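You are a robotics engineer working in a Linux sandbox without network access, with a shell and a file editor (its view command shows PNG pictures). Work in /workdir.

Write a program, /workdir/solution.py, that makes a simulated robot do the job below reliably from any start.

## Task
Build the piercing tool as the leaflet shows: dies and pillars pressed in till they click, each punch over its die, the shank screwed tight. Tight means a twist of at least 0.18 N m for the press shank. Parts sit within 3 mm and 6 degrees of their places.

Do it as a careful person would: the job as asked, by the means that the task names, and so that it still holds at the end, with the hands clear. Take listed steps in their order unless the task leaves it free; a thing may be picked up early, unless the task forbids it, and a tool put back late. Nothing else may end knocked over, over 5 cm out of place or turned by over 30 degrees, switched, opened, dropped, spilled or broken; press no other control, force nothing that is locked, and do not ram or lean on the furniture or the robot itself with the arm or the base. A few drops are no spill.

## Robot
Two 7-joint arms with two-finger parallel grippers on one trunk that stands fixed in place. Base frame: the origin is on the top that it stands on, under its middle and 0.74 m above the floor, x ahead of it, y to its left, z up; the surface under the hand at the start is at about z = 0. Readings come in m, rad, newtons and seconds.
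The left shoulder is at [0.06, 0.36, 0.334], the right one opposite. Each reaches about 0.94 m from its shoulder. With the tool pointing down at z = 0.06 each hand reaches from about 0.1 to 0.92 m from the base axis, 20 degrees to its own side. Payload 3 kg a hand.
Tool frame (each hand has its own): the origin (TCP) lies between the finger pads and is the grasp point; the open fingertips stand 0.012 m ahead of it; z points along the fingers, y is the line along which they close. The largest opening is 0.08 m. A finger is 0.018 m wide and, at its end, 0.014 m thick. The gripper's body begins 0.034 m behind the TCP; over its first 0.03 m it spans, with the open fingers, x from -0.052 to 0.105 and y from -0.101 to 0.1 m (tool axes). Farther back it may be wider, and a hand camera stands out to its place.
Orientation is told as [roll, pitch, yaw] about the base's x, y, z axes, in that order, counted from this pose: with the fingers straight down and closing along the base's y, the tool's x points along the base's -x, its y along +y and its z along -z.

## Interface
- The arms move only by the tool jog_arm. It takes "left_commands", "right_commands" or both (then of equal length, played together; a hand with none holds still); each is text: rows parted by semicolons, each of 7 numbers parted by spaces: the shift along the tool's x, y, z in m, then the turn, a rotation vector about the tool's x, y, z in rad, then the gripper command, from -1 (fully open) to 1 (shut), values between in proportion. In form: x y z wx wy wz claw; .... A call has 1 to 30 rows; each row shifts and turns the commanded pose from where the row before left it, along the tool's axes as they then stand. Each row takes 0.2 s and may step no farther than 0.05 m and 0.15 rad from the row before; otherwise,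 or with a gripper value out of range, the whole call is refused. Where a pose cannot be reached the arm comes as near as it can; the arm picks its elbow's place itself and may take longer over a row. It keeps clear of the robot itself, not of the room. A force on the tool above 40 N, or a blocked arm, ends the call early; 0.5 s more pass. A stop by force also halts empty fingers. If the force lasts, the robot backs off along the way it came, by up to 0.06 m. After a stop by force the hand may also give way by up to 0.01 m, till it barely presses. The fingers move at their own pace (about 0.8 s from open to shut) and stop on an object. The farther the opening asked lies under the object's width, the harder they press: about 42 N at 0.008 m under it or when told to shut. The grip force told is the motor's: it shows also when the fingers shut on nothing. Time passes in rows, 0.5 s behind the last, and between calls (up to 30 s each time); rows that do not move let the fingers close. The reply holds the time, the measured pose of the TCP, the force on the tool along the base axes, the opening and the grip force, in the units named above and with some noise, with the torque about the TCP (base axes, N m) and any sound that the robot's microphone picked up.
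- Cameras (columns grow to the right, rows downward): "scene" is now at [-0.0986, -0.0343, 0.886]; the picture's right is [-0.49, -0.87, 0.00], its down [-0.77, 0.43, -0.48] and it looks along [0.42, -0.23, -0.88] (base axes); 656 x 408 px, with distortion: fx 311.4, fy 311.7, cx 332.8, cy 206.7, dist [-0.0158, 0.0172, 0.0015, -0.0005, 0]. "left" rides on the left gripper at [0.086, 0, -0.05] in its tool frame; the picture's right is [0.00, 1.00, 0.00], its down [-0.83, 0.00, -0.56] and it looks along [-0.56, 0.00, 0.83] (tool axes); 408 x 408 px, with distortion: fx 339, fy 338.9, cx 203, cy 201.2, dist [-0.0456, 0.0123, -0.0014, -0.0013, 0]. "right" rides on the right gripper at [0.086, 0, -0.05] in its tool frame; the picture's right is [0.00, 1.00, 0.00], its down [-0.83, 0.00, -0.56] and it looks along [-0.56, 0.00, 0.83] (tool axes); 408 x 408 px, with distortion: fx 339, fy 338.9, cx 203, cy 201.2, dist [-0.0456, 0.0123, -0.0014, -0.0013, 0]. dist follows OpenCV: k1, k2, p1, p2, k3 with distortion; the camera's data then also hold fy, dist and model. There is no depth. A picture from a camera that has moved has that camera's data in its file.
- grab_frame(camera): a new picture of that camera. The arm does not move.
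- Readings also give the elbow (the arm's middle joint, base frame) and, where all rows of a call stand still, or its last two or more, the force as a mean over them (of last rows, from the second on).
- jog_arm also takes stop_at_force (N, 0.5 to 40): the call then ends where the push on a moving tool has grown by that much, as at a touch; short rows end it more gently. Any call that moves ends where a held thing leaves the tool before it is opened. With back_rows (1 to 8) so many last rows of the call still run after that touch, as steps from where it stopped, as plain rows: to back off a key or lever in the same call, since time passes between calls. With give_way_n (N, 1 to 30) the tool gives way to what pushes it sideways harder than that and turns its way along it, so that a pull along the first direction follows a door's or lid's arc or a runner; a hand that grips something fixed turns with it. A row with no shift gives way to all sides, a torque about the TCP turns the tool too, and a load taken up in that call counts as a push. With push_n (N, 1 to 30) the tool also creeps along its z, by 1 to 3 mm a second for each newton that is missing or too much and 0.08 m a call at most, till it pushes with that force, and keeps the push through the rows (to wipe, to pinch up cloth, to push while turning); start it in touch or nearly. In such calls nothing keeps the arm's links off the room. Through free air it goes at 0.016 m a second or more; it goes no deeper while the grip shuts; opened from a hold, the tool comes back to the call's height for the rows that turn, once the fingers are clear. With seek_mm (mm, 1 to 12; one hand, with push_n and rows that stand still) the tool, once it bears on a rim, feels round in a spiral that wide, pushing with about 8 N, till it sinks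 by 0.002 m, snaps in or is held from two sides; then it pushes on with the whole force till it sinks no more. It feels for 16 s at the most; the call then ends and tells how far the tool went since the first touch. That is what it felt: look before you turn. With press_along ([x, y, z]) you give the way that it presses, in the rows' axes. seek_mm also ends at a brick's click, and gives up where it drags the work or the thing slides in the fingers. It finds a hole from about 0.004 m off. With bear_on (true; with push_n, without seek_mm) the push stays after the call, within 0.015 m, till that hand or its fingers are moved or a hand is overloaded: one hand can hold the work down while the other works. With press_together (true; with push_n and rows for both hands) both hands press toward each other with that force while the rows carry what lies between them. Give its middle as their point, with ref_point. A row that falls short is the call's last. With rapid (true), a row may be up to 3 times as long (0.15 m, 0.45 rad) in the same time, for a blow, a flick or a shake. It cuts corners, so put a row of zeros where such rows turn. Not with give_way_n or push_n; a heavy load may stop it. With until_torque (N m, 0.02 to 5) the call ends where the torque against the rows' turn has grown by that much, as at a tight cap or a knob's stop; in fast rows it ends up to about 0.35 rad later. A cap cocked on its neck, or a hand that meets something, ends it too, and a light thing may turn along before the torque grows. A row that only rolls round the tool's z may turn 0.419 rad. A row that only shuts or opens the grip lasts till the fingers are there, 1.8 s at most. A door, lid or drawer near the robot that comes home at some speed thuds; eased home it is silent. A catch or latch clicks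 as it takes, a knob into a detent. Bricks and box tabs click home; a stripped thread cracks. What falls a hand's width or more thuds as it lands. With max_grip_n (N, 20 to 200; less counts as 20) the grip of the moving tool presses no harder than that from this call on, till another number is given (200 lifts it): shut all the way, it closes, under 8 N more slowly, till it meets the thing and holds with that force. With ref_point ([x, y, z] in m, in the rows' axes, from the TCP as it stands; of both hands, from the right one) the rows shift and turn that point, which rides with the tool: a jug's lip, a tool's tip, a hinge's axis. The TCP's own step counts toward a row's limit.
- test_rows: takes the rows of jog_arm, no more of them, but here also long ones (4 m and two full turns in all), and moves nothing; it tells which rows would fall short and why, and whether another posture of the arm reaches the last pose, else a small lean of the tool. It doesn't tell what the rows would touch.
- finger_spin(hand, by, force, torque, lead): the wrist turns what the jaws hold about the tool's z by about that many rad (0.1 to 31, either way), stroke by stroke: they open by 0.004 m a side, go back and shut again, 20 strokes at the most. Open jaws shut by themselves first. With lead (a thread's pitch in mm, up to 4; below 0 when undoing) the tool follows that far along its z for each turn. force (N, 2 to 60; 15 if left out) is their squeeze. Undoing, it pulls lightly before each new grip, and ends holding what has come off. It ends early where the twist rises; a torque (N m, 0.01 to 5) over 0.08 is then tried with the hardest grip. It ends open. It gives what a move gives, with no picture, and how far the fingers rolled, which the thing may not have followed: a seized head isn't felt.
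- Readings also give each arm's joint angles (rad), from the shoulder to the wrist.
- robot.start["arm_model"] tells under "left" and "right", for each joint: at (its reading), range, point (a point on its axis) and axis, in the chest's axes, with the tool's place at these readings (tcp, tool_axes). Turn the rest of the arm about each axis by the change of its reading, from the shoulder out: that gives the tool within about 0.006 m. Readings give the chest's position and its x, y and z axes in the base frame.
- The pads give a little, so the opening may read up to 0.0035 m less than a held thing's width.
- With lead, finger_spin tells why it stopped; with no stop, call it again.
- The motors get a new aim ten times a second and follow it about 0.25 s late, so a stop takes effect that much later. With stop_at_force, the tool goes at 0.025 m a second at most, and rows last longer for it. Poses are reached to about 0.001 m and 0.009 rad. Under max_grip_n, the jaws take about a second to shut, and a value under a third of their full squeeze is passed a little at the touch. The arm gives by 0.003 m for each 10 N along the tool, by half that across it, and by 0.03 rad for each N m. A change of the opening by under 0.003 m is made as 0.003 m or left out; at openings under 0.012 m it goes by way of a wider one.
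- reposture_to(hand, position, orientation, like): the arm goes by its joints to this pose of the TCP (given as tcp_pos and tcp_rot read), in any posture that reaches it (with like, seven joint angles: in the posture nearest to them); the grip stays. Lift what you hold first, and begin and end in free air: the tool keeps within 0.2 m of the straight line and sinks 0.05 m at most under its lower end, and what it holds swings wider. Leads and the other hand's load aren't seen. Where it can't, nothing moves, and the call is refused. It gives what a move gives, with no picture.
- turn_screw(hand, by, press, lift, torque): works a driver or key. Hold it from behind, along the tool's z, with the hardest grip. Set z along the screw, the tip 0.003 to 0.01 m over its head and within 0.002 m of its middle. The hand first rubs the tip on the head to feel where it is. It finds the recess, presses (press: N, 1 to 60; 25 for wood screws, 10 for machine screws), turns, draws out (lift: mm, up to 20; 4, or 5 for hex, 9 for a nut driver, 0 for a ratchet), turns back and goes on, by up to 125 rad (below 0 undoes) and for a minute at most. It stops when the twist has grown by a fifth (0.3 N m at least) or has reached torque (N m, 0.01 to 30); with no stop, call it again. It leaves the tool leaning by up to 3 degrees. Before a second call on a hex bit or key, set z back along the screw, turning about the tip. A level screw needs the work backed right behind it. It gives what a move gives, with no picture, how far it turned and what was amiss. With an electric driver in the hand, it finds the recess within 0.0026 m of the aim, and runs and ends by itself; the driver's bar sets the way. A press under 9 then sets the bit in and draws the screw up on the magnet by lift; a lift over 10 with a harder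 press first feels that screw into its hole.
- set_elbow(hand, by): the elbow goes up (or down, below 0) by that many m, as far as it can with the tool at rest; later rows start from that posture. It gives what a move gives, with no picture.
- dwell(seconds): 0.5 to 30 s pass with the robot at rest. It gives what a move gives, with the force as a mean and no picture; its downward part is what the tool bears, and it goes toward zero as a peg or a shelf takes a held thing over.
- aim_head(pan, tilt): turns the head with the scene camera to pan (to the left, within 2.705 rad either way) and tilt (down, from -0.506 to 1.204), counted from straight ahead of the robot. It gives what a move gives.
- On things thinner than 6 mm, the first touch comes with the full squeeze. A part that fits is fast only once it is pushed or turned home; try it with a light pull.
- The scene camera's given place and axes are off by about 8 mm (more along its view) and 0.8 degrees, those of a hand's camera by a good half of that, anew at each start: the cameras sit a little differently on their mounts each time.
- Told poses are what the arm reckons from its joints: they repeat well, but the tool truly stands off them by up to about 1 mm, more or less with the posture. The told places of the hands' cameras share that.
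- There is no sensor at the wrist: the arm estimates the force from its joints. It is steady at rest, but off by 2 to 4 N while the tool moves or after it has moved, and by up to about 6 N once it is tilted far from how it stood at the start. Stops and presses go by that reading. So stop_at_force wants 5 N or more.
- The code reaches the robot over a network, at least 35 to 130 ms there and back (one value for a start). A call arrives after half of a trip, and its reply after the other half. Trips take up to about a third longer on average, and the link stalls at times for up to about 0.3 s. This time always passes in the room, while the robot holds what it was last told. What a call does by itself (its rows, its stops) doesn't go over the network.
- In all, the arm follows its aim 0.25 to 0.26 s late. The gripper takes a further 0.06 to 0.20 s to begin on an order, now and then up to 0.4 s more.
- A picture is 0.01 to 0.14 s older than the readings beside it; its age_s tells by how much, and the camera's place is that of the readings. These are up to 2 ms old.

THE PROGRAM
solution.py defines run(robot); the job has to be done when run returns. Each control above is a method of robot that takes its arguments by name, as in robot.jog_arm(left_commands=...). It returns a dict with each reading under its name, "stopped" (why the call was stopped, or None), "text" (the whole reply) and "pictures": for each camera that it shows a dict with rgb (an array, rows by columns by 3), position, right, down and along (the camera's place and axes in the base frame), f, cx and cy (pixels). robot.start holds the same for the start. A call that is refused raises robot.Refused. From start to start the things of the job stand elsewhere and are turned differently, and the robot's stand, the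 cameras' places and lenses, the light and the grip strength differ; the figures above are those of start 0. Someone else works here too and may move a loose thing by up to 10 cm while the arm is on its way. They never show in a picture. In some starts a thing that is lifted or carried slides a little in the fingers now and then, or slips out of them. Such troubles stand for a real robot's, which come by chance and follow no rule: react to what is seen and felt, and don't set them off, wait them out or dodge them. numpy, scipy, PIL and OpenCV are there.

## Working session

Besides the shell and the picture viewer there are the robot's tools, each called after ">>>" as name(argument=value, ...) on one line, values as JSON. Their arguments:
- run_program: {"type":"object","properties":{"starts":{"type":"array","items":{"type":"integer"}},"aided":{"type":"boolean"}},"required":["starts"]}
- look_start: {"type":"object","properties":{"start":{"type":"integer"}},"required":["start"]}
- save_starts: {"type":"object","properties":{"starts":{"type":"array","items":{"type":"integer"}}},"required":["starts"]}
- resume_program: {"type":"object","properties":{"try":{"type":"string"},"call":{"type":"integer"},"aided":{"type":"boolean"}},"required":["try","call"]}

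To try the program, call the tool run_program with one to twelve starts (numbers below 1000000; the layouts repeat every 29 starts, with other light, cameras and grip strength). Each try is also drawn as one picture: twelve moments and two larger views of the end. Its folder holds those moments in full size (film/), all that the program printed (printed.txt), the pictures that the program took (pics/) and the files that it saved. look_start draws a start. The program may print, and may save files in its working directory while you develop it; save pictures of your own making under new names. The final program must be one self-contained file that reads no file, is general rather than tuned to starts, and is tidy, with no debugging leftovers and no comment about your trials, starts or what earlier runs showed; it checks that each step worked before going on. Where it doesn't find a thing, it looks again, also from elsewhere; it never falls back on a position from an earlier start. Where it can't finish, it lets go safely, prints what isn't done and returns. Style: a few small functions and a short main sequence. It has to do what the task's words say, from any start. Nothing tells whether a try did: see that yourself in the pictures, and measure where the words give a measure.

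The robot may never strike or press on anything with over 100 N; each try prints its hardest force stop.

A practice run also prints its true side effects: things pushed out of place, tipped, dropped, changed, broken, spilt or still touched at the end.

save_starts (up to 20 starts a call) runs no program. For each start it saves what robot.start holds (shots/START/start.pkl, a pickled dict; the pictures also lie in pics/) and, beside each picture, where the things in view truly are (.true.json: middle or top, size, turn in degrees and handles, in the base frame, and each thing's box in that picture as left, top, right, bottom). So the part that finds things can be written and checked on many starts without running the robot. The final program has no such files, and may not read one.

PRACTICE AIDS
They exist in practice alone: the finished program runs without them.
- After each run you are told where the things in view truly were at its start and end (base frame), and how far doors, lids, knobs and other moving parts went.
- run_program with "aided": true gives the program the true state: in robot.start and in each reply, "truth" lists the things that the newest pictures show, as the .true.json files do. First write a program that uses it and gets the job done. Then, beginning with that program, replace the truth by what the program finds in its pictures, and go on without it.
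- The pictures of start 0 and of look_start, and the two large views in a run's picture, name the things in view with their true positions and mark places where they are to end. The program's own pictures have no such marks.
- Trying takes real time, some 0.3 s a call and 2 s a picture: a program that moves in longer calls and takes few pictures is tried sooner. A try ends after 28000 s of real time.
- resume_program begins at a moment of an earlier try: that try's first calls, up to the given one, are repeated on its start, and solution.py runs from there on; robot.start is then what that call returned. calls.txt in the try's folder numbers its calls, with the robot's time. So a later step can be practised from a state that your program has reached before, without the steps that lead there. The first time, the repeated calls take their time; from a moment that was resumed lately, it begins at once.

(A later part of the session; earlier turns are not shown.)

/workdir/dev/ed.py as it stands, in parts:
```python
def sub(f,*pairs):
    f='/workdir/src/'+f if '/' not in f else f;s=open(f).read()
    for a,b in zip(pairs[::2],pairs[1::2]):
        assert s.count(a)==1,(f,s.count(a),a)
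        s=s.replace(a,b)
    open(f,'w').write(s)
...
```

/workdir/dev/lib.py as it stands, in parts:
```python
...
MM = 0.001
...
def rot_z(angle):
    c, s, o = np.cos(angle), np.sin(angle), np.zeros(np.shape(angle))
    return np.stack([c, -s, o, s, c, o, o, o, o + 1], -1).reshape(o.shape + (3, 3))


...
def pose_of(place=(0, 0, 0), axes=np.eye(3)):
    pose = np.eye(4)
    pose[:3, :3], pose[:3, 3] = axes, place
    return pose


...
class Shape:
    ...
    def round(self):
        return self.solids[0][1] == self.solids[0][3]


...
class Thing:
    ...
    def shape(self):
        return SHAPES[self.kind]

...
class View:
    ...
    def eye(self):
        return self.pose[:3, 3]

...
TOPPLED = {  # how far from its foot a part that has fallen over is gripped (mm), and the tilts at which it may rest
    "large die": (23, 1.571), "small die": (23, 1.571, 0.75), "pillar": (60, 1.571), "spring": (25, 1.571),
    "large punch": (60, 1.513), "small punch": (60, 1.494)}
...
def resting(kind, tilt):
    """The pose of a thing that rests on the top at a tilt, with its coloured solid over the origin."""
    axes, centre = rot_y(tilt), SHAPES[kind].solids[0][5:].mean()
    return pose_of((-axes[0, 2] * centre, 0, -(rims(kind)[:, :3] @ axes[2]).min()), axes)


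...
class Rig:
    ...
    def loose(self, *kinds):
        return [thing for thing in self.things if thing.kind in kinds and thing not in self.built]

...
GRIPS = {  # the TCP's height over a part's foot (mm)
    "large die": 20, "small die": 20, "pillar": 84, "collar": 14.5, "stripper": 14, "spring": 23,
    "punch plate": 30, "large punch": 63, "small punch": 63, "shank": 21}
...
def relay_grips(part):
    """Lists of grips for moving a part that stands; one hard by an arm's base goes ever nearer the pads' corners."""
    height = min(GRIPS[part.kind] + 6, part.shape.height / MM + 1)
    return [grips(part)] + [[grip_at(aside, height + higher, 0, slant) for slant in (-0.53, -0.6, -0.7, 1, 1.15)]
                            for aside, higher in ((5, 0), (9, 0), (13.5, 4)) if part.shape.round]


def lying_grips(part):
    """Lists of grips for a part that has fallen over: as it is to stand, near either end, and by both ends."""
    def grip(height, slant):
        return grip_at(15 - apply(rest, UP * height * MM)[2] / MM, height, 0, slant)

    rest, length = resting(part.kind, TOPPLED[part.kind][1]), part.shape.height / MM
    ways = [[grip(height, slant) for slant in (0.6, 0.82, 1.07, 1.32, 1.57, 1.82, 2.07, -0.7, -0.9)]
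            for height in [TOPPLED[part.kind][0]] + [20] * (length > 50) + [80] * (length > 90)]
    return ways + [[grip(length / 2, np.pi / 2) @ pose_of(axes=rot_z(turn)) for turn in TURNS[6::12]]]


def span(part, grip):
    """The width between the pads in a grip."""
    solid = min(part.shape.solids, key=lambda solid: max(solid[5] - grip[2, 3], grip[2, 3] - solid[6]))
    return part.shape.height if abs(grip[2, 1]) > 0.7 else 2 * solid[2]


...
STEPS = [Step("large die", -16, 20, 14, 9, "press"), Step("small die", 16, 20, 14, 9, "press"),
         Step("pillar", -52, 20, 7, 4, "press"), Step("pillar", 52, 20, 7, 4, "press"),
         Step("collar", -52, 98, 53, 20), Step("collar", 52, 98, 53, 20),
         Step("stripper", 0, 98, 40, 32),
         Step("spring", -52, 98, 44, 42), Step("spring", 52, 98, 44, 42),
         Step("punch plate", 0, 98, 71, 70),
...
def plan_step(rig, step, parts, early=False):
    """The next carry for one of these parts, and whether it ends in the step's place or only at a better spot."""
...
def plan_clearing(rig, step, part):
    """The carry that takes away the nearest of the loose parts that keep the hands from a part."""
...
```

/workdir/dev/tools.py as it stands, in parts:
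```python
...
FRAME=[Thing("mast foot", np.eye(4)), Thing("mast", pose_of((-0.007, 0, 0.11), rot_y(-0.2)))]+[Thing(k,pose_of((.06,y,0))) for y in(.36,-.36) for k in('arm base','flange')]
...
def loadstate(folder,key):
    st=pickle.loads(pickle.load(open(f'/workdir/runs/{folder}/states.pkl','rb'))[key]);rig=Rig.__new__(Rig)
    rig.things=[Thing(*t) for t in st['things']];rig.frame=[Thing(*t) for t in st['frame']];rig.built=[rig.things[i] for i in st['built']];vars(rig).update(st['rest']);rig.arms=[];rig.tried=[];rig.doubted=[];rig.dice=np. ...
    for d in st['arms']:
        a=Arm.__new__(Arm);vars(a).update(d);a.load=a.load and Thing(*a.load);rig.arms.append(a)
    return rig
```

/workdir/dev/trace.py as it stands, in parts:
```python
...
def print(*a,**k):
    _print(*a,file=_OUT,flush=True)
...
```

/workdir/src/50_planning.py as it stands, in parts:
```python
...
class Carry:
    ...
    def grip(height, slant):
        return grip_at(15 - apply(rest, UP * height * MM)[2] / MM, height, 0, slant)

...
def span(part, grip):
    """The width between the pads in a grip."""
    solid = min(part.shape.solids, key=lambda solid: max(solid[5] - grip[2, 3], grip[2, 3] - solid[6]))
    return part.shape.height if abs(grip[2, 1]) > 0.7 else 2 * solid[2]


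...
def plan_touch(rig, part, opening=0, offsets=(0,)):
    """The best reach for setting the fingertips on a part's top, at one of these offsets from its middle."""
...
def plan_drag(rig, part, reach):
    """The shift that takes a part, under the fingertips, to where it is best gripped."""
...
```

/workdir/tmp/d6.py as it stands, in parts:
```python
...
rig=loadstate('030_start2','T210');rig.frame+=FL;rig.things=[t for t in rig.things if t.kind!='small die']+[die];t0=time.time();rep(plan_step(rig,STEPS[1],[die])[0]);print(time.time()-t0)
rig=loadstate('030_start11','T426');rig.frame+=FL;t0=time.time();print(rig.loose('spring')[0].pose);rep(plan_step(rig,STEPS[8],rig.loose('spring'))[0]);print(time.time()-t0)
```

```bash
cd /workdir; cat dev/tools.py dev/trace.py dev/exp_inject.py dev/tr.sh dev/res.sh dev/build.sh dev/plan_all.py
```

```text
import sys,pickle,json,glob,time; sys.path[:0]=['/workdir/dev','/workdir/tmp']
from lib import *
import lib
N={'die shoe':'shoe','black stripper plate':'stripper','blue die spring':'spring','orange punch plate':'punch plate','stripper collar':'collar','pillar and punch holder':'holder','guide pillar':'pillar','large die button':'large die','small die button':'small die','large piercing punch':'large punch','small piercing punch':'small punch','press shank':'shank'}
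def overlay(v,things,scale=3,others=None):
    im=cv2.resize(v.rgb if hasattr(v,'rgb') else v.image.astype(np.uint8),None,fx=scale,fy=scale,interpolation=cv2.INTER_CUBIC)
    for t in things:
        p,_=edges(t,v.eye,things if others is None else others)
        if len(p):
            for u in v.project(apply(t.pose,p)):
                if np.abs(u).max()<2000: cv2.circle(im,tuple(np.round(((u+.5)*scale-.5)*4).astype(int)),4,(255,0,255),-1,cv2.LINE_AA,2)
    return im
def crop(v,im,c,w,scale=3):
    u=((v.project(np.array(c))+.5)*scale).astype(int);im=cv2.copyMakeBorder(im,w,w,w,w,0);u=np.clip(u,0,int(408*scale))
    return im[u[1]:u[1]+2*w,u[0]:u[0]+2*w]
def save(name,ims,cols):
    ims=list(ims)
    while len(ims)%cols: ims.append(ims[0]*0)
    cv2.imwrite(name,np.vstack([np.hstack(ims[i:i+cols]) for i in range(0,len(ims),cols)])[...,::-1])
def true_things(truth):
    out=[]
    for t in truth:
        P=pose_of(t['centre'][:2]+[t['foot_top_z'][0]],rot_z(np.radians(t['yaw'])))
        if t['name'] in N and t['tilt']<5: out.append(Thing(N[t['name']],P))
    return out

class Stub:
    def __init__(s,**k): s.__dict__.update(k)
OFFSET=np.array([0,-.0423,-.0908])
def mkview(pic,tool,opening,mount):
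    v=View(pic,Stub(mount=mount,pose=tool,opening=opening,camera=inv(pose_of(-OFFSET))));v.rgb=pic['rgb'];return v
def survey(s):
    d=pickle.load(open(f'/workdir/runs/007_start{s}/survey.pkl','rb'));M={'left':np.zeros(6),'right':np.zeros(6)};V=[]
    for w in d['views']:
        h,r=w['h'],w['read']
        V.append(mkview(w['pic'],pose_of(r[h+'_tcp_pos'],Rotation.from_euler('xyz',r[h+'_tcp_rot']).as_matrix()@DOWN),r[h+'_gripper_width'],M[h]))
    return V,M,d['truth']
FRAME=[Thing("mast foot", np.eye(4)), Thing("mast", pose_of((-0.007, 0, 0.11), rot_y(-0.2)))]+[Thing(k,pose_of((.06,y,0))) for y in(.36,-.36) for k in('arm base','flange')]
KINDS=[k for k in list(SHAPES)[:12] if k!='pillar']
def loadlog(d):
    L=pickle.load(open(f'/workdir/runs/{d}/log.pkl','rb'))
    for e in L:
        p=dict(e['pic']);p['rgb']=cv2.imdecode(p['rgb'],1)
        v=View(p,Stub(mount=e['mount'].copy(),pose=e['tool'],opening=e['opening'],camera=e['camera']));v.rgb=p['rgb'];e['v']=v
        e['T']=[Thing(*t) for t in e['things']];e['S']=[Thing(*t) for t in e['spots']];e['F']=[Thing(*t) for t in e['frame']]
    return L
def show(d,ids,out,cols=3,w=200,scale=3,centre=None):
    L=loadlog(d);ims=[]
    for i in ids:
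        e=L[i];v=e['v'];im=overlay(v,e['S'] or e['T'],scale)
        im=crop(v,im,apply(e['tool'],[0,0,.015]) if centre is None else centre,w,scale) if w else im
        ims.append(cv2.putText(np.ascontiguousarray(im),str(i),(3,16),0,.6,(255,255,0),2))
    save(out,ims,cols)
np.set_printoptions(suppress=True,linewidth=200,precision=4)
def loadstate(folder,key):
    st=pickle.loads(pickle.load(open(f'/workdir/runs/{folder}/states.pkl','rb'))[key]);rig=Rig.__new__(Rig)
    rig.things=[Thing(*t) for t in st['things']];rig.frame=[Thing(*t) for t in st['frame']];rig.built=[rig.things[i] for i in st['built']];vars(rig).update(st['rest']);rig.arms=[];rig.tried=[];rig.doubted=[];rig.dice=np.random.default_rng(0);rig.last=st['last']
    for d in st['arms']:
        a=Arm.__new__(Arm);vars(a).update(d);a.load=a.load and Thing(*a.load);rig.arms.append(a)
    return rig


# ---- development trace (not part of the final program)
import pickle as _pickle, time as _time, re as _re, traceback as _tb
np.set_printoptions(suppress=True,linewidth=200)
_LOG=[];_RIG=[]
_OUT=open('trace.txt','w');_print=print
def print(*a,**k):
    _print(*a,file=_OUT,flush=True)
def _wrap(owner,name,after=None,before=None):
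    f=owner[name] if isinstance(owner,dict) else getattr(owner,name)
    def g(*a,**k):
        if before: before(*a,**k)
        r=f(*a,**k)
        if after: after(r,*a,**k)
        return r
    if isinstance(owner,dict): owner[name]=g
    else: setattr(owner,name,g)
_N=[0]
def _call(r,rig,control,**k):
    _N[0]+=1;rep=rig.reply
    if control=='dwell' and not rep.get('heard'): return
    arm=rig.arms[k.get('hand','left' if 'left_commands' in k else 'right')=='right']
    extra={q:v for q,v in rep.items() if not any(q.startswith(p) for p in('left','right','chest','head','text','time','truth','pictures','stops so','stopped in')) and v is not None}
    if 'stopped' in extra: extra['stopped']=_re.sub(r'; the commanded pose.*','',extra['stopped']).replace('the force on the tool changed by as much as was asked','force')
    if control=='reposture_to' and abs(arm.joints-k['like']).max()>.15: extra['OFF']=(arm.joints.round(2).tolist(),np.round(k['like'],2).tolist())
    foot=' foot %s'%((arm.pose@arm.load.pose)[:3,3]*1e3).round(1) if arm.load else ''
    print('    #%d %s %s t%.0f'%(_N[0],control[:3],arm.name[0],rep['time']),(arm.pose[:3,3]*1e3).round(1),'F',arm.force,'w%.1f'%(arm.opening*1e3)+foot,'sl%.2f'%arm.slack(arm.joints),extra or '')
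_wrap(Rig,'call',_call)
def _look(rig,arm):
    rig.call('dwell',seconds=.5);r=rig.robot.grab_frame(camera=arm.name);_N[0]+=1;v=View(r['pictures'][arm.name],arm);v.n=len(_LOG);p=dict(r['pictures'][arm.name])
    p['rgb']=cv2.imencode('.png',np.asarray(p['rgb'],np.uint8))[1]
    _LOG.append(dict(call=_N[0],h=arm.name,pic=p,tool=arm.pose.copy(),camera=arm.camera,opening=arm.opening,mount=arm.mount.copy(),truth=r.get('truth'),things=[(t.kind,t.pose.copy()) for t in rig.things],frame=[(t.kind,t.pose.copy()) for t in rig.frame],built=[rig.things.index(t) for t in rig.built if t in rig.things],load=arm.load and (arm.load.kind,arm.load.pose.copy()),spots=[]))
    return v
Rig.look=_look
def _spot(r,view,body,others=()):
    if _Q[0]: return
    print('   spot v%d'%view.n,body.things[0].kind,'%.2f'%r,(body.shift*1e3).round(1));_LOG[view.n]['spots']+=[(t.kind,t.pose.copy()) for t in body.things]
_Q=[0];_G=globals()
_wrap(_G,'spot',_spot)
def _cal(r,views,things,others):
    _Q[0]=0;print('  cal',[t.kind for t in things],{id(v.mount):(v.mount*1e3).round(1) for v in views}.values(),np.round([support([v],things[:1]) for v in views],2))
_wrap(_G,'calibrate',_cal,lambda *a:_Q.__setitem__(0,1))
_wrap(_G,'find',lambda r,*a,**k:r and print('  find',[(t.kind,round(float(likeness(a[0],t,a[2])),2),(t.place*1e3).round().tolist(),round(float(np.degrees(np.arccos(np.clip(t.pose[2,2],-1,1)))))) for t in r]))
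_wrap(_G,'take_stock',lambda r,rig,v,**k:print('  missing',missing(rig)))
_wrap(_G,'fit',None,lambda rig,step,*a:print('==',step.kind,step.x,'call',_N[0],'cpu%.0f'%_time.process_time()))
_wrap(_G,'take',None,lambda rig,c:print('  take',c.take.arm.name,c.part.kind,(c.part.place*1e3).round(1),'slant %.2f'%np.arcsin(c.take.tool[2,0]),'cost %.1f+%.1f'%(c.take.cost,c.put.cost)))
for _n in('screw_again','plan_clearing','set_down','drag','press','inspect','search','follow_tool','withdraw'): _wrap(_G,_n,None,lambda *a,n=_n:print('  >>',n,'#%d'%_N[0]))
_wrap(_G,'height_off',lambda r,*a:print('  seated %.1f'%(r*1e3)))
def _state(rig):
    return dict(arms=[{**vars(a),'load':a.load and (a.load.kind,a.load.pose)} for a in rig.arms],things=[(t.kind,t.pose) for t in rig.things],frame=[(t.kind,t.pose) for t in rig.frame],built=[rig.things.index(t) for t in rig.built if t in rig.things],rest={k:v for k,v in vars(rig).items() if k not in('arms','things','frame','built','robot','reply','tried','doubted','dice')},last=_LAST[:])
_STATES={};_LAST=[]
def _keep(key): _STATES[key]=_pickle.dumps(_state(_RIG[0]))
_wrap(Rig,'call',None,lambda rig,control,**k:_LAST.__setitem__(slice(None),[control,k]))
_wrap(Rig,'travel',None,lambda rig,arm,goal:setattr(rig,'dbg_goal',(arm.name,goal)))
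_wrap(_G,'fit',None,lambda rig,*a:_N[0] in _STATES or _keep(_N[0]))
_wrap(Rig,'__init__',lambda r,rig,robot:_RIG.append(rig))
_init=Trouble.__init__
Trouble.__init__=lambda s,*a:(print('!! #%d'%_N[0],*a),_keep('T%d'%_N[0]),_init(s,*a))[2]
def _restore(rig,st):
    rig.things=[Thing(*t) for t in st['things']];rig.frame=[Thing(*t) for t in st['frame']];rig.built=[rig.things[i] for i in st['built']];vars(rig).update(st['rest']);rig.arms=[];rig.tried=[];rig.doubted=[];rig.dice=np.random.default_rng(0)
    for d in st['arms']:
        a=Arm.__new__(Arm);vars(a).update(d);a.load=a.load and Thing(*a.load);rig.arms.append(a)
def _resume(folder,call):
    st=_pickle.loads(_pickle.load(open(f'/workdir/runs/{folder}/states.pkl','rb'))[call]);_N[0]=int(str(call).strip('T'))
    def init(rig,robot):
        rig.robot,rig.reply=robot,robot.start;_restore(rig,st);_RIG.append(rig)
    Rig.__init__=init;_G['survey']=lambda rig:None;del STEPS[:len(st['built'])-1]
_run=run
def run(robot):
    try: _run(robot)
    except Exception: print(_tb.format_exc());raise
    finally: _pickle.dump(_LOG,open('log.pkl','wb'));_pickle.dump(_STATES,open('states.pkl','wb'));print('end cpu%.0f'%_time.process_time());_OUT.close()
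_DONE=set();_SHARE=float(globals().get('_SHARE',.5))
def _let_fall(rig,arm,way,tilt):
    dice=np.random.default_rng(_N[0]);up=arm.aim;print('DROP',arm.load.kind,(arm.pose@arm.load.pose)[:3,3].round(3),'way',np.round(way,3))
    row=np.r_[way@arm.aim[:3,:3],0,tilt,0];rig.jog(arm,[row]);arm.claw=-1
    load,arm.load=arm.load,None;rig.jog(arm,[row]*2+[row*[1,1,1,0,0,0]]);arm.aim=arm.pose;rig.slide(arm,pose_of(arm.pose[:3,3]+UP*.01,up[:3,:3]));arm.load=load;rig.grip(arm,0)
def _roll(rig):
    return np.random.default_rng([len(rig.built),int(rig.built[0].place[0]*1e6)]).uniform(size=4)
def _drop1(r,rig,carry):
    u=_roll(rig);arm=carry.take.arm
    if len(rig.built) in _DONE or u[0]<_SHARE: return
    _DONE.add(len(rig.built));_let_fall(rig,arm,unit(carry.put.tool[:3,3]*[1,1,0]-arm.pose[:3,3]*[1,1,0])*.02*u[1],(-1 if arm.aim[2,0]<.3 else 1)*.06*u[2])
def _drop2(rig,arm,goal,depth):
    u=_roll(rig)
    if len(rig.built) in _DONE: return
    _DONE.add(len(rig.built));d=unit((_FROM[0]-arm.pose[:3,3])*[1,1,0]);back=.12*u[1]**1.5
    rig.slide(arm,pose_of(d*back+UP*.01)@arm.aim,stop_at_force=10);_let_fall(rig,arm,-d*back/4,(-1 if arm.aim[2,0]<.3 else 1)*.02*u[2])
_FROM=[0]
_wrap(_G,'take',_drop1,lambda rig,c:_FROM.__setitem__(0,c.part.place.copy()));_wrap(_G,'insert',None,_drop2)
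_FAILS=[0];_search=search
def search(rig,kind):
    if _FAILS[0]>=2: raise Trouble('given up')
    _FAILS[0]+=1;_search(rig,kind);_FAILS[0]=0
#!/bin/sh
# brief trace: tr.sh run [from-pattern] [extra egrep]
grep -E "^==|^!!|take|stopped|heard|seated|Error|DROP|  find|>> (sea|ins|dra|fol|set)${3:+|$3}" /workdir/runs/$1/trace.txt | grep -v refused | awk -v p="${2:-.}" '$0~p{f=1} f' | sed -e 's/  */ /g' -e "s/stopped in row [0-9]* ([a-z]* hand): //" -e 's/ -\?0\. / 0 /g' -e 's/ -\?0\. / 0 /g' -e "s/ sl[0-9.]* / /" -e "s/'stopped': //" -e 's/\.0,/,/g' | cut -c1-130
#!/bin/sh
# res.sh FOLDER CALL [extra.py]: build a solution that resumes from a saved state
cd /workdir; echo "_resume('$1',$2)" > tmp/_res.py; sh dev/build.sh dev/trace.py tmp/_res.py $3
#!/bin/sh
cd /workdir; cat src/*.py > dev/lib.py; cat dev/lib.py "$@" > solution.py; python3 -c "import ast;ast.parse(open('solution.py').read())"
from fake import *
from plot import truth
import os
os.chdir('/workdir')
def world(s):
    rig=Rig(Fake(s));tr=truth(s);rig.things=true_things(tr);rig.floor=TRAVEL_FLOOR
    if s==2: rig.things+=[Thing('collar',pose_of((.205,.355,0))),Thing('small punch',pose_of((.257,.426,0)))]
    t=[t for t in tr if 'piercing tool' in t['name']][0];P=pose_of(t['centre'][:2]+[0],rot_z(np.radians(t['yaw'])))@pose_of((0,-.0247,0))
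    rig.frame+=[Thing('leaflet',P@nudge([0,0,.133,1.06,0,0])),Thing('far side',P@pose_of((0,.69,0),rot_z(np.pi/2)))]
    rig.built=[t for t in rig.things if t.kind=='shoe']
    for a in rig.arms: a.joints=a.parked(np.array([.4,0,0]));a.pose=pose_of(*a.links(a.joints)[-1])
    return rig
def tag(r,c): return '%s%.0f%s'%(r.arm.name[0],c,'/'*round(np.arccos(min(1,-r.tool[2,2]))/.25))
def move(rig,step,parts,early=False):
    o=''
    for _ in range(1 if early else 4):
        c,final=plan_step(rig,step,parts,early);part=c.part or parts[0]
        if c.part is None:
            if step.kind!='stripper': o+='XXX';break
            try: r=plan_touch(rig,part,0,(0,-.03,.03,-.055,.055));sh=plan_drag(rig,part,r)
            except Trouble as t: o+=str(t);break
            o+='drag:%s@%.0f%s>'%(tag(r,r.cost),1e3*(inv(part.pose)@r.tool)[0,3],(sh@part.pose[:3,:3]*1e3)[:2].round());part.pose=pose_of(sh)@part.pose
        else:
            o+=tag(c.take,c.cost);part.pose=c.goal
            if final: break
            o+='>'
    return part,o
if __name__=='__main__':
  for s in sys.argv[1:]:
    rig=world(int(s.rstrip('abcd')));t0=time.time();out=[]
    if not s.isdigit():
        for t in rig.things: t.pose[:2,3]+=np.random.default_rng(ord(s[-1])).normal(0,.001,2)
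    stack=list(rig.built)
    for step in STEPS:
        for part in rig.loose(step.kind):
            if awkwardness(rig,part,rig.frame+stack)==np.inf: out.append('['+step.kind+' '+move(rig,step,[part],True)[1]+']')
        stack.append(Thing(step.kind,place_for(rig,step,step.seat)))
    out.append('%.0fs'%(time.time()-t0))
    for step in STEPS:
        parts=rig.loose(step.kind);seat=place_for(rig,step,step.seat)
        if not parts: o='-';part=Thing(step.kind,seat);rig.things.append(part)
        else: part,o=move(rig,step,parts)
        part.pose=seat;rig.built.append(part)
        if step.fixing=='press':
            try: r=plan_touch(rig,part);o+='p'+tag(r,r.cost)
            except Trouble: o+='pXXX'
        out.append(o)
    print(s,*out,'%.0fs'%(time.time()-t0),flush=True)
```

```bash
cd /workdir/dev && python3 - <<'E'
from ed import *
sub('50_planning',"""    rest, length = resting(part.kind, TOPPLED[part.kind][1]), part.shape.height / MM
""","""    rest, length = resting(part.kind, TOPPLED[part.kind][1]), float(part.shape.height / MM)
""")
E
cat ed.py; cd ..; sh dev/build.sh dev/trace.py; cat > tmp/chk1.py <<'E'
import sys; sys.path[:0]=['/workdir/dev']
from tools import *
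for k in GRIPS:
    t=Thing(k,np.eye(4))
    print(k,[sorted({round(float(span(t,g))*1e3,1) for g in w}) for w in relay_grips(t)], [sorted({round(float(span(t,g))*1e3,1) for g in w}) for w in lying_grips(t)] if k in TOPPLED else '')
rig=loadstate('030_start11','T426')
rig.frame+=FRAME[3::2]
print([(t.kind,(t.place*1e3).round(),t.lying) for t in rig.things if t not in rig.built])
E
python3 tmp/chk1.py
```

```text
def sub(f,*pairs):
    f='/workdir/src/'+f if '/' not in f else f;s=open(f).read()
    for a,b in zip(pairs[::2],pairs[1::2]):
        assert s.count(a)==1,(f,s.count(a),a)
        s=s.replace(a,b)
    open(f,'w').write(s)
def put(f,name,text):
    "replace a top-level function/class or a method (name with 4 leading spaces)"
    import re
    f='/workdir/src/'+f;s=open(f).read();ind=name[:len(name)-len(name.lstrip())]
    m=re.search(r'^%s(def|class) %s\b.*?(?=^%s[^\s]|^[^\s]|\Z)'%(ind,name.strip(),ind),s,re.S|re.M);assert m,name
    body=m.group(0);tail=body[len(body.rstrip('\n')):]
    s=s[:m.start()]+(text.strip('\n')+tail if text.strip() else '')+s[m.end():];open(f,'w').write(s)Traceback (most recent call last):
  File "<stdin>", line 2, in <module>
  File "/workdir/dev/ed.py", line 2, in sub
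    f='/workdir/src/'+f if '/' not in f else f;s=open(f).read()
                                                 ~~~~^^^
FileNotFoundError: [Errno 2] No such file or directory: '/workdir/src/50_planning'
Traceback (most recent call last):
  File "/workdir/tmp/chk1.py", line 5, in <module>
    print(k,[sorted({round(float(span(t,g))*1e3,1) for g in w}) for w in relay_grips(t)], [sorted({round(float(span(t,g))*1e3,1) for g in w}) for w in lying_grips(t)] if k in TOPPLED else '')
                                                                                                                                                       ~~~~~~~~~~~^^^
  File "/workdir/dev/lib.py", line 1011, in lying_grips
    for height in [TOPPLED[part.kind][0]] + [20] * (length > 50) + [80] * (length > 90)]
                                            ~~~~~^~~~~~~~~~~~~~~
TypeError: can't multiply sequence by non-int of type 'numpy.bool'
```

```bash
cd /workdir/dev && python3 - <<'E'
from ed import *
sub('50_planning.py',"""    rest, length = resting(part.kind, TOPPLED[part.kind][1]), part.shape.height / MM
""","""    rest, length = resting(part.kind, TOPPLED[part.kind][1]), float(part.shape.height / MM)
""")
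E
cd ..; sh dev/build.sh dev/trace.py; python3 tmp/chk1.py
```

```text
large die [[24.0], [24.0], [24.0], [24.0]] [[24.0], [19.0]]
small die [[18.0], [18.0], [18.0], [18.0]] [[18.0], [19.0]]
pillar [[16.0], [16.0], [16.0], [11.0]] [[16.0], [16.0], [16.0], [94.0]]
collar [[26.0], [26.0], [26.0], [26.0]] 
stripper [[40.0]] 
spring [[26.0], [26.0], [26.0], [26.0]] [[26.0], [28.0]]
punch plate [[8.0]] 
large punch [[20.0], [20.0], [20.0], [20.0]] [[20.0], [14.0], [62.0]]
small punch [[16.0], [16.0], [16.0], [16.0]] [[16.0], [8.0], [62.0]]
shank [[25.0], [25.0], [25.0], [25.0]] 
[('holder', array([173., -71.,   0.]), np.False_), ('punch plate', array([ 410., -374.,   -0.]), np.False_), ('large punch', array([ 211., -332.,    0.]), np.False_), ('small punch', array([ 114., -204.,    0.]), np.False_), ('shank', array([277.,   2.,   0.]), np.False_), ('spring', array([  88., -237.,   13.]), np.True_)]
```

```bash
cd /workdir/dev && python3 - <<'E'
from ed import *
sub('50_planning.py',"""    solid = min(part.shape.solids, key=lambda solid: max(solid[5] - grip[2, 3], grip[2, 3] - solid[6]))
""","""    height = grip[2, 3] - 0.003
    solid = min(part.shape.solids, key=lambda solid: max(solid[5] - height, height - solid[6]))
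""")
E
cd ..; sh dev/build.sh dev/trace.py; cat > tmp/chk2.py <<'E'
import sys; sys.path[:0]=['/workdir/dev']
from tools import *
rig=loadstate('030_start11','T426')
rig.frame+=FRAME[3::2]
p=rig.loose('small punch')[0]; p.pose=pose_of((.081,-.192,0),rot_z(np.radians(-24)))@resting('small punch',1.494)
sp=rig.loose('spring')[0]; step=[s for s in STEPS if s.kind=='spring'][1]
t=time.time();c,f=plan_step(rig,step,[sp]);print(c.cost,f,time.time()-t)
t=time.time();c=plan_clearing(rig,step,sp);print(c.cost,c.part and c.part.kind,time.time()-t)
t=time.time()
try:
    r=plan_touch(rig,sp,0,np.linspace(-1,1,5)*.002);print(r.cost,plan_drag(rig,sp,r),time.time()-t)
except Trouble as e: print(e)
E
python3 tmp/chk2.py; cd dev; (python3 plan_all.py 0 2 6 11 > /tmp/pa1.txt & python3 plan_all.py 25 28 33 47 > /tmp/pa2.txt; wait); cat /tmp/pa1.txt /tmp/pa2.txt
```

```text
inf True 14.571564435958862
inf None 24.926451444625854
8.034013522738348 [0.05   0.0866 0.    ] 3.600250005722046
0 8s l2pr1 l2pl0 l1pr0 l3/pl0 r1 r3/ r2 r2 l2/ l2/ r1 r1 l2 26s
2 [spring r13//>] 14s r2pr0 r4//pr0 r3//pr0 l4//pr0 r1 r7// r6 r2 r3// r2 r1 r4// l4/>r1 39s
6 [stripper drag:l7@55[99. 10.]>] 10s l2/pl0 l2pl0 l2pl0 r3//pl0 l1 r3/ l3/ l1 r2 l0 l1 l1 l4 32s
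11 7s r4//pr3 r4//pr3 l3//pr3 r5//pr3 l3// r3/ r6 r4// r6//// r3/ l7//// r7//// r5 38s
25 7s l4//pl1 l6//pl4/ l2/pl0 l10//pl6/ l3// r9/// r15///>r10 l2 l7/ r6/// l2 l4// l3 71s
28 5s r4//pl5/ l5//pl5// l3//pl3 l6///pl6// r3/ l7/// l8// r3/ l7/// r4// r4// l6// l6 46s
33 5s l4//pr1 r3/pr3/ l3/pr0 l4//pl4 r3 r8// r6/ r1 r5// r2/ r2 r4// l6 39s
47 [stripper drag:r8//@-55[-89.  45.]>] 10s r3pl1 l2/pl1 l1pr0 l1pl0 r1 r1 r11// r1 r5/ r8 l1 r1 l4/>r0 32s
```

>>> run_program(starts=[2,11,25,47], aided=true)

```text
start 2: the program ran to its end; ended at 1097 s after 563 calls; force stops 1, the hardest at 40 N; side effects: none; picture: runs/031_start2/film.png
truly, at the start (base frame, m): die shoe middle [0.268, 0.281, 0.01], turned 56.0 degrees; blue die spring middle [0.167, 0.309, 0.014], turned -59.0 degrees; stripper collar middle [0.233, 0.096, 0.006], turned -103.0 degrees; blue die spring middle [0.438, 0.138, 0.014], turned -137.0 degrees; large piercing punch middle [0.394, 0.168, 0.031], turned -139.0 degrees; black stripper plate middle [0.111, 0.165, 0.005], turned -40.0 degrees; orange punch plate middle [0.312, 0.006, 0.018], turned 56.0 degrees; guide pillar middle [0.583, 0.389, 0.052], turned -130.0 degrees; guide pillar middle [0.549, 0.349, 0.052], turned -130.0 degrees; large die button middle [0.292, 0.133, 0.01], turned 59.0 degrees; small die button middle [0.518, 0.176, 0.01], turned -38.0 degrees; press shank middle [0.328, 0.464, 0.018], turned -156.0 degrees; piercing tool leaflet middle [0.521, -0.027, 0.133], turned -130.0 degrees; reducer leaflet middle [0.888, -0.04, 0.133], turned 45.0 degrees; pillar and punch holder middle [0.532, 0.329, 0.012], turned -130.0 degrees
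truly, at the end (base frame, m): die shoe middle [0.269, 0.282, 0.01], turned 56.0 degrees; black stripper plate middle [0.269, 0.282, 0.037], turned 56.0 degrees; orange punch plate middle [0.269, 0.282, 0.088], turned 55.0 degrees; guide pillar middle [0.298, 0.325, 0.051], turned 161.0 degrees; guide pillar middle [0.24, 0.239, 0.051], turned -21.0 degrees; press shank middle [0.269, 0.282, 0.114], turned -48.0 degrees

start 11: the program ran to its end; ended at 1226 s after 577 calls; force stops 1, the hardest at 41 N; side effects: none; picture: runs/031_start11/film.png
truly, at the start (base frame, m): die shoe middle [0.285, -0.5, 0.01], turned -113.0 degrees; stripper collar middle [0.52, -0.547, 0.006], turned -94.0 degrees; blue die spring middle [0.607, -0.343, 0.014], turned -30.0 degrees; stripper collar middle [0.482, -0.205, 0.006], turned -81.0 degrees; blue die spring middle [0.161, -0.217, 0.014], turned -86.0 degrees; large piercing punch middle [0.21, -0.333, 0.031], turned 159.0 degrees; small piercing punch middle [0.113, -0.204, 0.031], turned -136.0 degrees; black stripper plate middle [0.377, -0.135, 0.005], turned -35.0 degrees; orange punch plate middle [0.41, -0.375, 0.018], turned -150.0 degrees; guide pillar middle [0.131, -0.005, 0.052], turned -58.0 degrees; guide pillar middle [0.159, -0.049, 0.052], turned -58.0 degrees; large die button middle [0.509, -0.319, 0.01], turned 94.0 degrees; small die button middle [0.307, -0.216, 0.01], turned 162.0 degrees; press shank middle [0.278, 0.002, 0.018], turned 22.0 degrees; piercing tool leaflet middle [0.565, -0.025, 0.133], turned -55.0 degrees
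truly, at the end (base frame, m): die shoe middle [0.285, -0.501, 0.01], turned -113.0 degrees; large piercing punch middle [0.292, -0.486, 0.065], turned -164.0 degrees; black stripper plate middle [0.286, -0.501, 0.037], turned -113.0 degrees; orange punch plate middle [0.285, -0.501, 0.088], turned -113.0 degrees; guide pillar middle [0.265, -0.548, 0.051], turned -115.0 degrees; guide pillar middle [0.306, -0.453, 0.051], turned 68.0 degrees; press shank middle [0.285, -0.501, 0.114], turned 10.0 degrees

start 25: the program ran to its end; ended at 3618 s after 1749 calls; force stops 1, the hardest at 40 N; side effects: none; picture: runs/031_start25/film.png
truly, at the start (base frame, m): die shoe middle [0.244, -0.389, 0.01], turned -151.0 degrees; stripper collar middle [0.402, -0.427, 0.006], turned 116.0 degrees; blue die spring middle [0.23, -0.274, 0.014], turned -145.0 degrees; stripper collar middle [0.302, -0.542, 0.006], turned 68.0 degrees; blue die spring middle [0.56, -0.269, 0.014], turned -39.0 degrees; large piercing punch middle [0.429, -0.259, 0.031], turned 131.0 degrees; small piercing punch middle [0.35, -0.111, 0.031], turned 92.0 degrees; black stripper plate middle [0.37, -0.312, 0.005], turned -52.0 degrees; orange punch plate middle [0.575, -0.414, 0.018], turned -17.0 degrees; guide pillar middle [0.037, -0.103, 0.052], turned -8.0 degrees; guide pillar middle [0.088, -0.11, 0.052], turned -8.0 degrees; large die button middle [0.263, 0.075, 0.01], turned 76.0 degrees; small die button middle [0.184, 0.111, 0.01], turned -93.0 degrees; press shank middle [0.318, -0.177, 0.018], turned -4.0 degrees; piercing tool leaflet middle [0.605, -0.079, 0.133], turned -44.0 degrees; reducer leaflet middle [0.605, 0.323, 0.133], turned 135.0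 degrees
truly, at the end (base frame, m): die shoe middle [0.244, -0.393, 0.01], turned -155.0 degrees; large piercing punch middle [0.259, -0.386, 0.065], turned 7.0 degrees; black stripper plate middle [0.244, -0.393, 0.037], turned -155.0 degrees; orange punch plate middle [0.244, -0.393, 0.088], turned -155.0 degrees; guide pillar middle [0.197, -0.415, 0.051], turned 132.0 degrees; guide pillar middle [0.291, -0.371, 0.051], turned 86.0 degrees; press shank middle [0.244, -0.393, 0.114], turned -45.0 degrees

start 47: the program ran to its end; ended at 963 s after 490 calls; force stops 2, the hardest at 40 N; side effects: pt plate is still touched; picture: runs/031_start47/film.png
truly, at the start (base frame, m): die shoe middle [0.418, 0.199, 0.01], turned -47.0 degrees; stripper collar middle [0.251, 0.023, 0.006], turned -107.0 degrees; blue die spring middle [0.24, 0.089, 0.014], turned 118.0 degrees; stripper collar middle [0.299, 0.353, 0.006], turned 154.0 degrees; blue die spring middle [0.147, 0.012, 0.014], turned -77.0 degrees; large piercing punch middle [0.575, 0.295, 0.031], turned -149.0 degrees; small piercing punch middle [0.152, 0.168, 0.031], turned -102.0 degrees; black stripper plate middle [0.194, 0.41, 0.005], turned 117.0 degrees; orange punch plate middle [-0.006, 0.192, 0.018], turned 114.0 degrees; guide pillar middle [0.568, 0.404, 0.052], turned -131.0 degrees; guide pillar middle [0.534, 0.364, 0.052], turned -131.0 degrees; large die button middle [0.527, 0.255, 0.01], turned 46.0 degrees; small die button middle [0.502, 0.537, 0.01], turned -163.0 degrees; press shank middle [0.313, 0.437, 0.018], turned -72.0 degrees; piercing tool leaflet middle [0.622, 0.088, 0.133], turned -136.0 degrees; pillar and punch holder middle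 [0.517, 0.345, 0.012], turned -131.0 degrees
truly, at the end (base frame, m): die shoe middle [0.418, 0.199, 0.01], turned -47.0 degrees; blue die spring middle [0.383, 0.237, 0.056], turned 98.0 degrees; stripper collar middle [0.454, 0.161, 0.026], turned 94.0 degrees; blue die spring middle [0.455, 0.161, 0.056], turned 55.0 degrees; large piercing punch middle [0.575, 0.295, 0.031], turned -149.0 degrees; black stripper plate middle [0.419, 0.199, 0.037], turned -47.0 degrees; orange punch plate middle [-0.006, 0.192, 0.141], turned 114.0 degrees; guide pillar middle [0.383, 0.236, 0.051], turned -32.0 degrees; guide pillar middle [0.454, 0.161, 0.051], turned 104.0 degrees; large die button middle [0.407, 0.21, 0.019], turned 91.0 degrees; press shank middle [0.313, 0.437, 0.018], turned -72.0 degrees
```

```bash
cd /workdir; grep -E "^==|^!!|>> (sea|ins|dra|fol|set|pla|scr)|end cpu" runs/031_start25/trace.txt | cut -c1-140 | head -120; echo; sh dev/tr.sh 031_start47 "== punch plate" | head -60
```

```text
== large die -16 call 50 cpu26
!! #104 reposture_to was refused: it found no way there; nothing moved
== small die 16 call 113 cpu33
!! #156 reposture_to was refused: it found no way there; nothing moved
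!! #156 reposture_to was refused: it found no way there; nothing moved
!! #157 reposture_to was refused: it found no way there; nothing moved
!! #157 reposture_to was refused: it found no way there; nothing moved
!! #157 reposture_to was refused: it found no way there; nothing moved
!! #158 reposture_to was refused: it found no way there; nothing moved
!! #159 reposture_to was refused: it found no way there; nothing moved
!! #159 reposture_to was refused: it found no way there; nothing moved
!! #160 the left arm did not get through
!! #163 reposture_to was refused: it found no way there; nothing moved
!! #163 reposture_to was refused: it found no way there; nothing moved
!! #164 reposture_to was refused: it found no way there; nothing moved
!! #164 reposture_to was refused: it found no way there; nothing moved
!! #164 reposture_to was refused: it found no way there; nothing moved
!! #165 the left arm did not get through
== pillar -52 call 176 cpu41
== pillar 52 call 219 cpu46
!! #229 reposture_to was refused: it found no way there; nothing moved
!! #230 reposture_to was refused: it found no way there; nothing moved
!! #231 reposture_to was refused: it found no way there; nothing moved
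!! #232 reposture_to was refused: it found no way there; nothing moved
!! #242 reposture_to was refused: it found no way there; nothing moved
== collar -52 call 275 cpu65
== collar 52 call 303 cpu73
== stripper 0 call 356 cpu104
  >> set_down #368
!! #391 reposture_to was refused: it found no way there; nothing moved
!! #393 reposture_to was refused: it found no way there; nothing moved
!! #591 the stripper won't go in
  >> set_down #592
!! #593 reposture_to was refused: it found no way there; nothing moved
!! #618 reposture_to was refused: it found no way there; nothing moved
!! #619 reposture_to was refused: it found no way there; nothing moved
!! #673 the right arm can't keep the stripper in line
  >> set_down #674
!! #697 reposture_to was refused: it found no way there; nothing moved
!! #699 reposture_to was refused: it found no way there; nothing moved
!! #700 reposture_to was refused: it found no way there; nothing moved
!! #701 the right arm did not get through
  >> set_down #701
!! #702 reposture_to was refused: it found no way there; nothing moved
!! #704 the stripper slipped out
  >> search #704
!! #720 reposture_to was refused: it found no way there; nothing moved
!! #720 reposture_to was refused: it found no way there; nothing moved
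!! #782 the right arm can't keep the stripper in line
  >> set_down #783
!! #808 reposture_to was refused: it found no way there; nothing moved
!! #992 the stripper won't go in
  >> set_down #993
!! #993 reposture_to was refused: it found no way there; nothing moved
!! #994 reposture_to was refused: it found no way there; nothing moved
!! #1017 reposture_to was refused: it found no way there; nothing moved
!! #1195 the stripper won't go in
  >> set_down #1196
!! #1196 reposture_to was refused: it found no way there; nothing moved
!! #1219 reposture_to was refused: it found no way there; nothing moved
!! #1219 reposture_to was refused: it found no way there; nothing moved
== spring -52 call 1340 cpu371
== spring 52 call 1366 cpu380
!! #1377 the spring slipped out
  >> search #1377
!! #1392 reposture_to was refused: it found no way there; nothing moved
!! #1393 reposture_to was refused: it found no way there; nothing moved
!! #1394 reposture_to was refused: it found no way there; nothing moved
!! #1394 the spring slipped out
  >> search #1406
  >> inspect #1410
  >> set_down #1431
== punch plate 0 call 1469 cpu457
== large punch -16 call 1495 cpu468
!! #1513 reposture_to was refused: it found no way there; nothing moved
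!! #1514 reposture_to was refused: it found no way there; nothing moved
!! #1515 reposture_to was refused: it found no way there; nothing moved
!! #1516 reposture_to was refused: it found no way there; nothing moved
== small punch 16 call 1532 cpu475
== shank 0 call 1560 cpu484
!! #1571 reposture_to was refused: it found no way there; nothing moved
!! #1572 reposture_to was refused: it found no way there; nothing moved
!! #1573 reposture_to was refused: it found no way there; nothing moved
  >> screw_again #1603
!! #1611 reposture_to was refused: it found no way there; nothing moved
!! #1612 reposture_to was refused: it found no way there; nothing moved
!! #1613 reposture_to was refused: it found no way there; nothing moved
  >> screw_again #1635
!! #1636 reposture_to was refused: it found no way there; nothing moved
!! #1636 reposture_to was refused: it found no way there; nothing moved
!! #1637 reposture_to was refused: it found no way there; nothing moved
  >> screw_again #1661
!! #1667 reposture_to was refused: it found no way there; nothing moved
!! #1668 reposture_to was refused: it found no way there; nothing moved
!! #1669 reposture_to was refused: it found no way there; nothing moved
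end cpu500

== punch plate 0 call 461 cpu118
 take right punch plate [ -5.3 192.5 0 ] slant 0.00 cost 4.9+2.5
!! #464 there is no way for the right arm
 take right punch plate [ -5.3 192.5 0 ] slant -0.25 cost 5.6+2.5
!! #464 there is no way for the right arm
 take right punch plate [ -5.3 192.5 0 ] slant -0.50 cost 4.4+4.2
!! #476 there is no way for the right arm
 >> set_down #476
!! #476 there is no way for the right arm
 >> set_down #476
!! #476 there is no way for the right arm
 >> set_down #476
!! #476 there is no way for the right arm
 >> set_down #476
!! #476 there is no way for the right arm
 >> set_down #476
!! #476 there is no way for the right arm
 >> set_down #476
!! #476 there is no way for the right arm
 >> set_down #476
!! #476 there is no way for the right arm
 >> set_down #476
!! #476 there is no way for the right arm
 >> set_down #476
!! #476 there is no way for the right arm
 >> set_down #476
!! #476 there is no way for the right arm
 >> set_down #476
!! #476 there is no way for the right arm
 >> set_down #476
!! #476 there is no way for the right arm
 >> set_down #476
!! #476 there is no way for the right arm
 >> set_down #476
!! #476 there is no way for the right arm
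 >> set_down #476
!! #476 there is no way for the right arm
 >> set_down #476
!! #476 there is no way for the right arm
 >> set_down #476
!! #476 there is no way for the right arm
!! #476 the punch plate could not be built in
 >> set_down #476
!! #476 there is no way for the right arm
!! #478 there is no way for the right arm
```

```bash
cd /workdir; for s in 2 11; do echo S$s; grep -E "^!!|>> (sea|ins|dra|fol|set|pla|scr)|end cpu" runs/031_start$s/trace.txt | cut -c1-140 | head -40; done
```

```text
S2
!! #76 the spring is not where it was
  >> search #77
!! #412 the punch plate slipped out
  >> search #413
  >> set_down #513
end cpu133
S11
!! #194 reposture_to was refused: it found no way there; nothing moved
!! #195 reposture_to was refused: it found no way there; nothing moved
!! #196 reposture_to was refused: it found no way there; nothing moved
!! #280 reposture_to was refused: it found no way there; nothing moved
!! #281 reposture_to was refused: it found no way there; nothing moved
!! #281 reposture_to was refused: it found no way there; nothing moved
!! #282 reposture_to was refused: it found no way there; nothing moved
!! #282 reposture_to was refused: it found no way there; nothing moved
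!! #283 reposture_to was refused: it found no way there; nothing moved
!! #303 the collar slipped out
  >> search #303
!! #349 reposture_to was refused: it found no way there; nothing moved
!! #373 the spring is not where it was
  >> search #374
!! #543 reposture_to was refused: it found no way there; nothing moved
end cpu129
```

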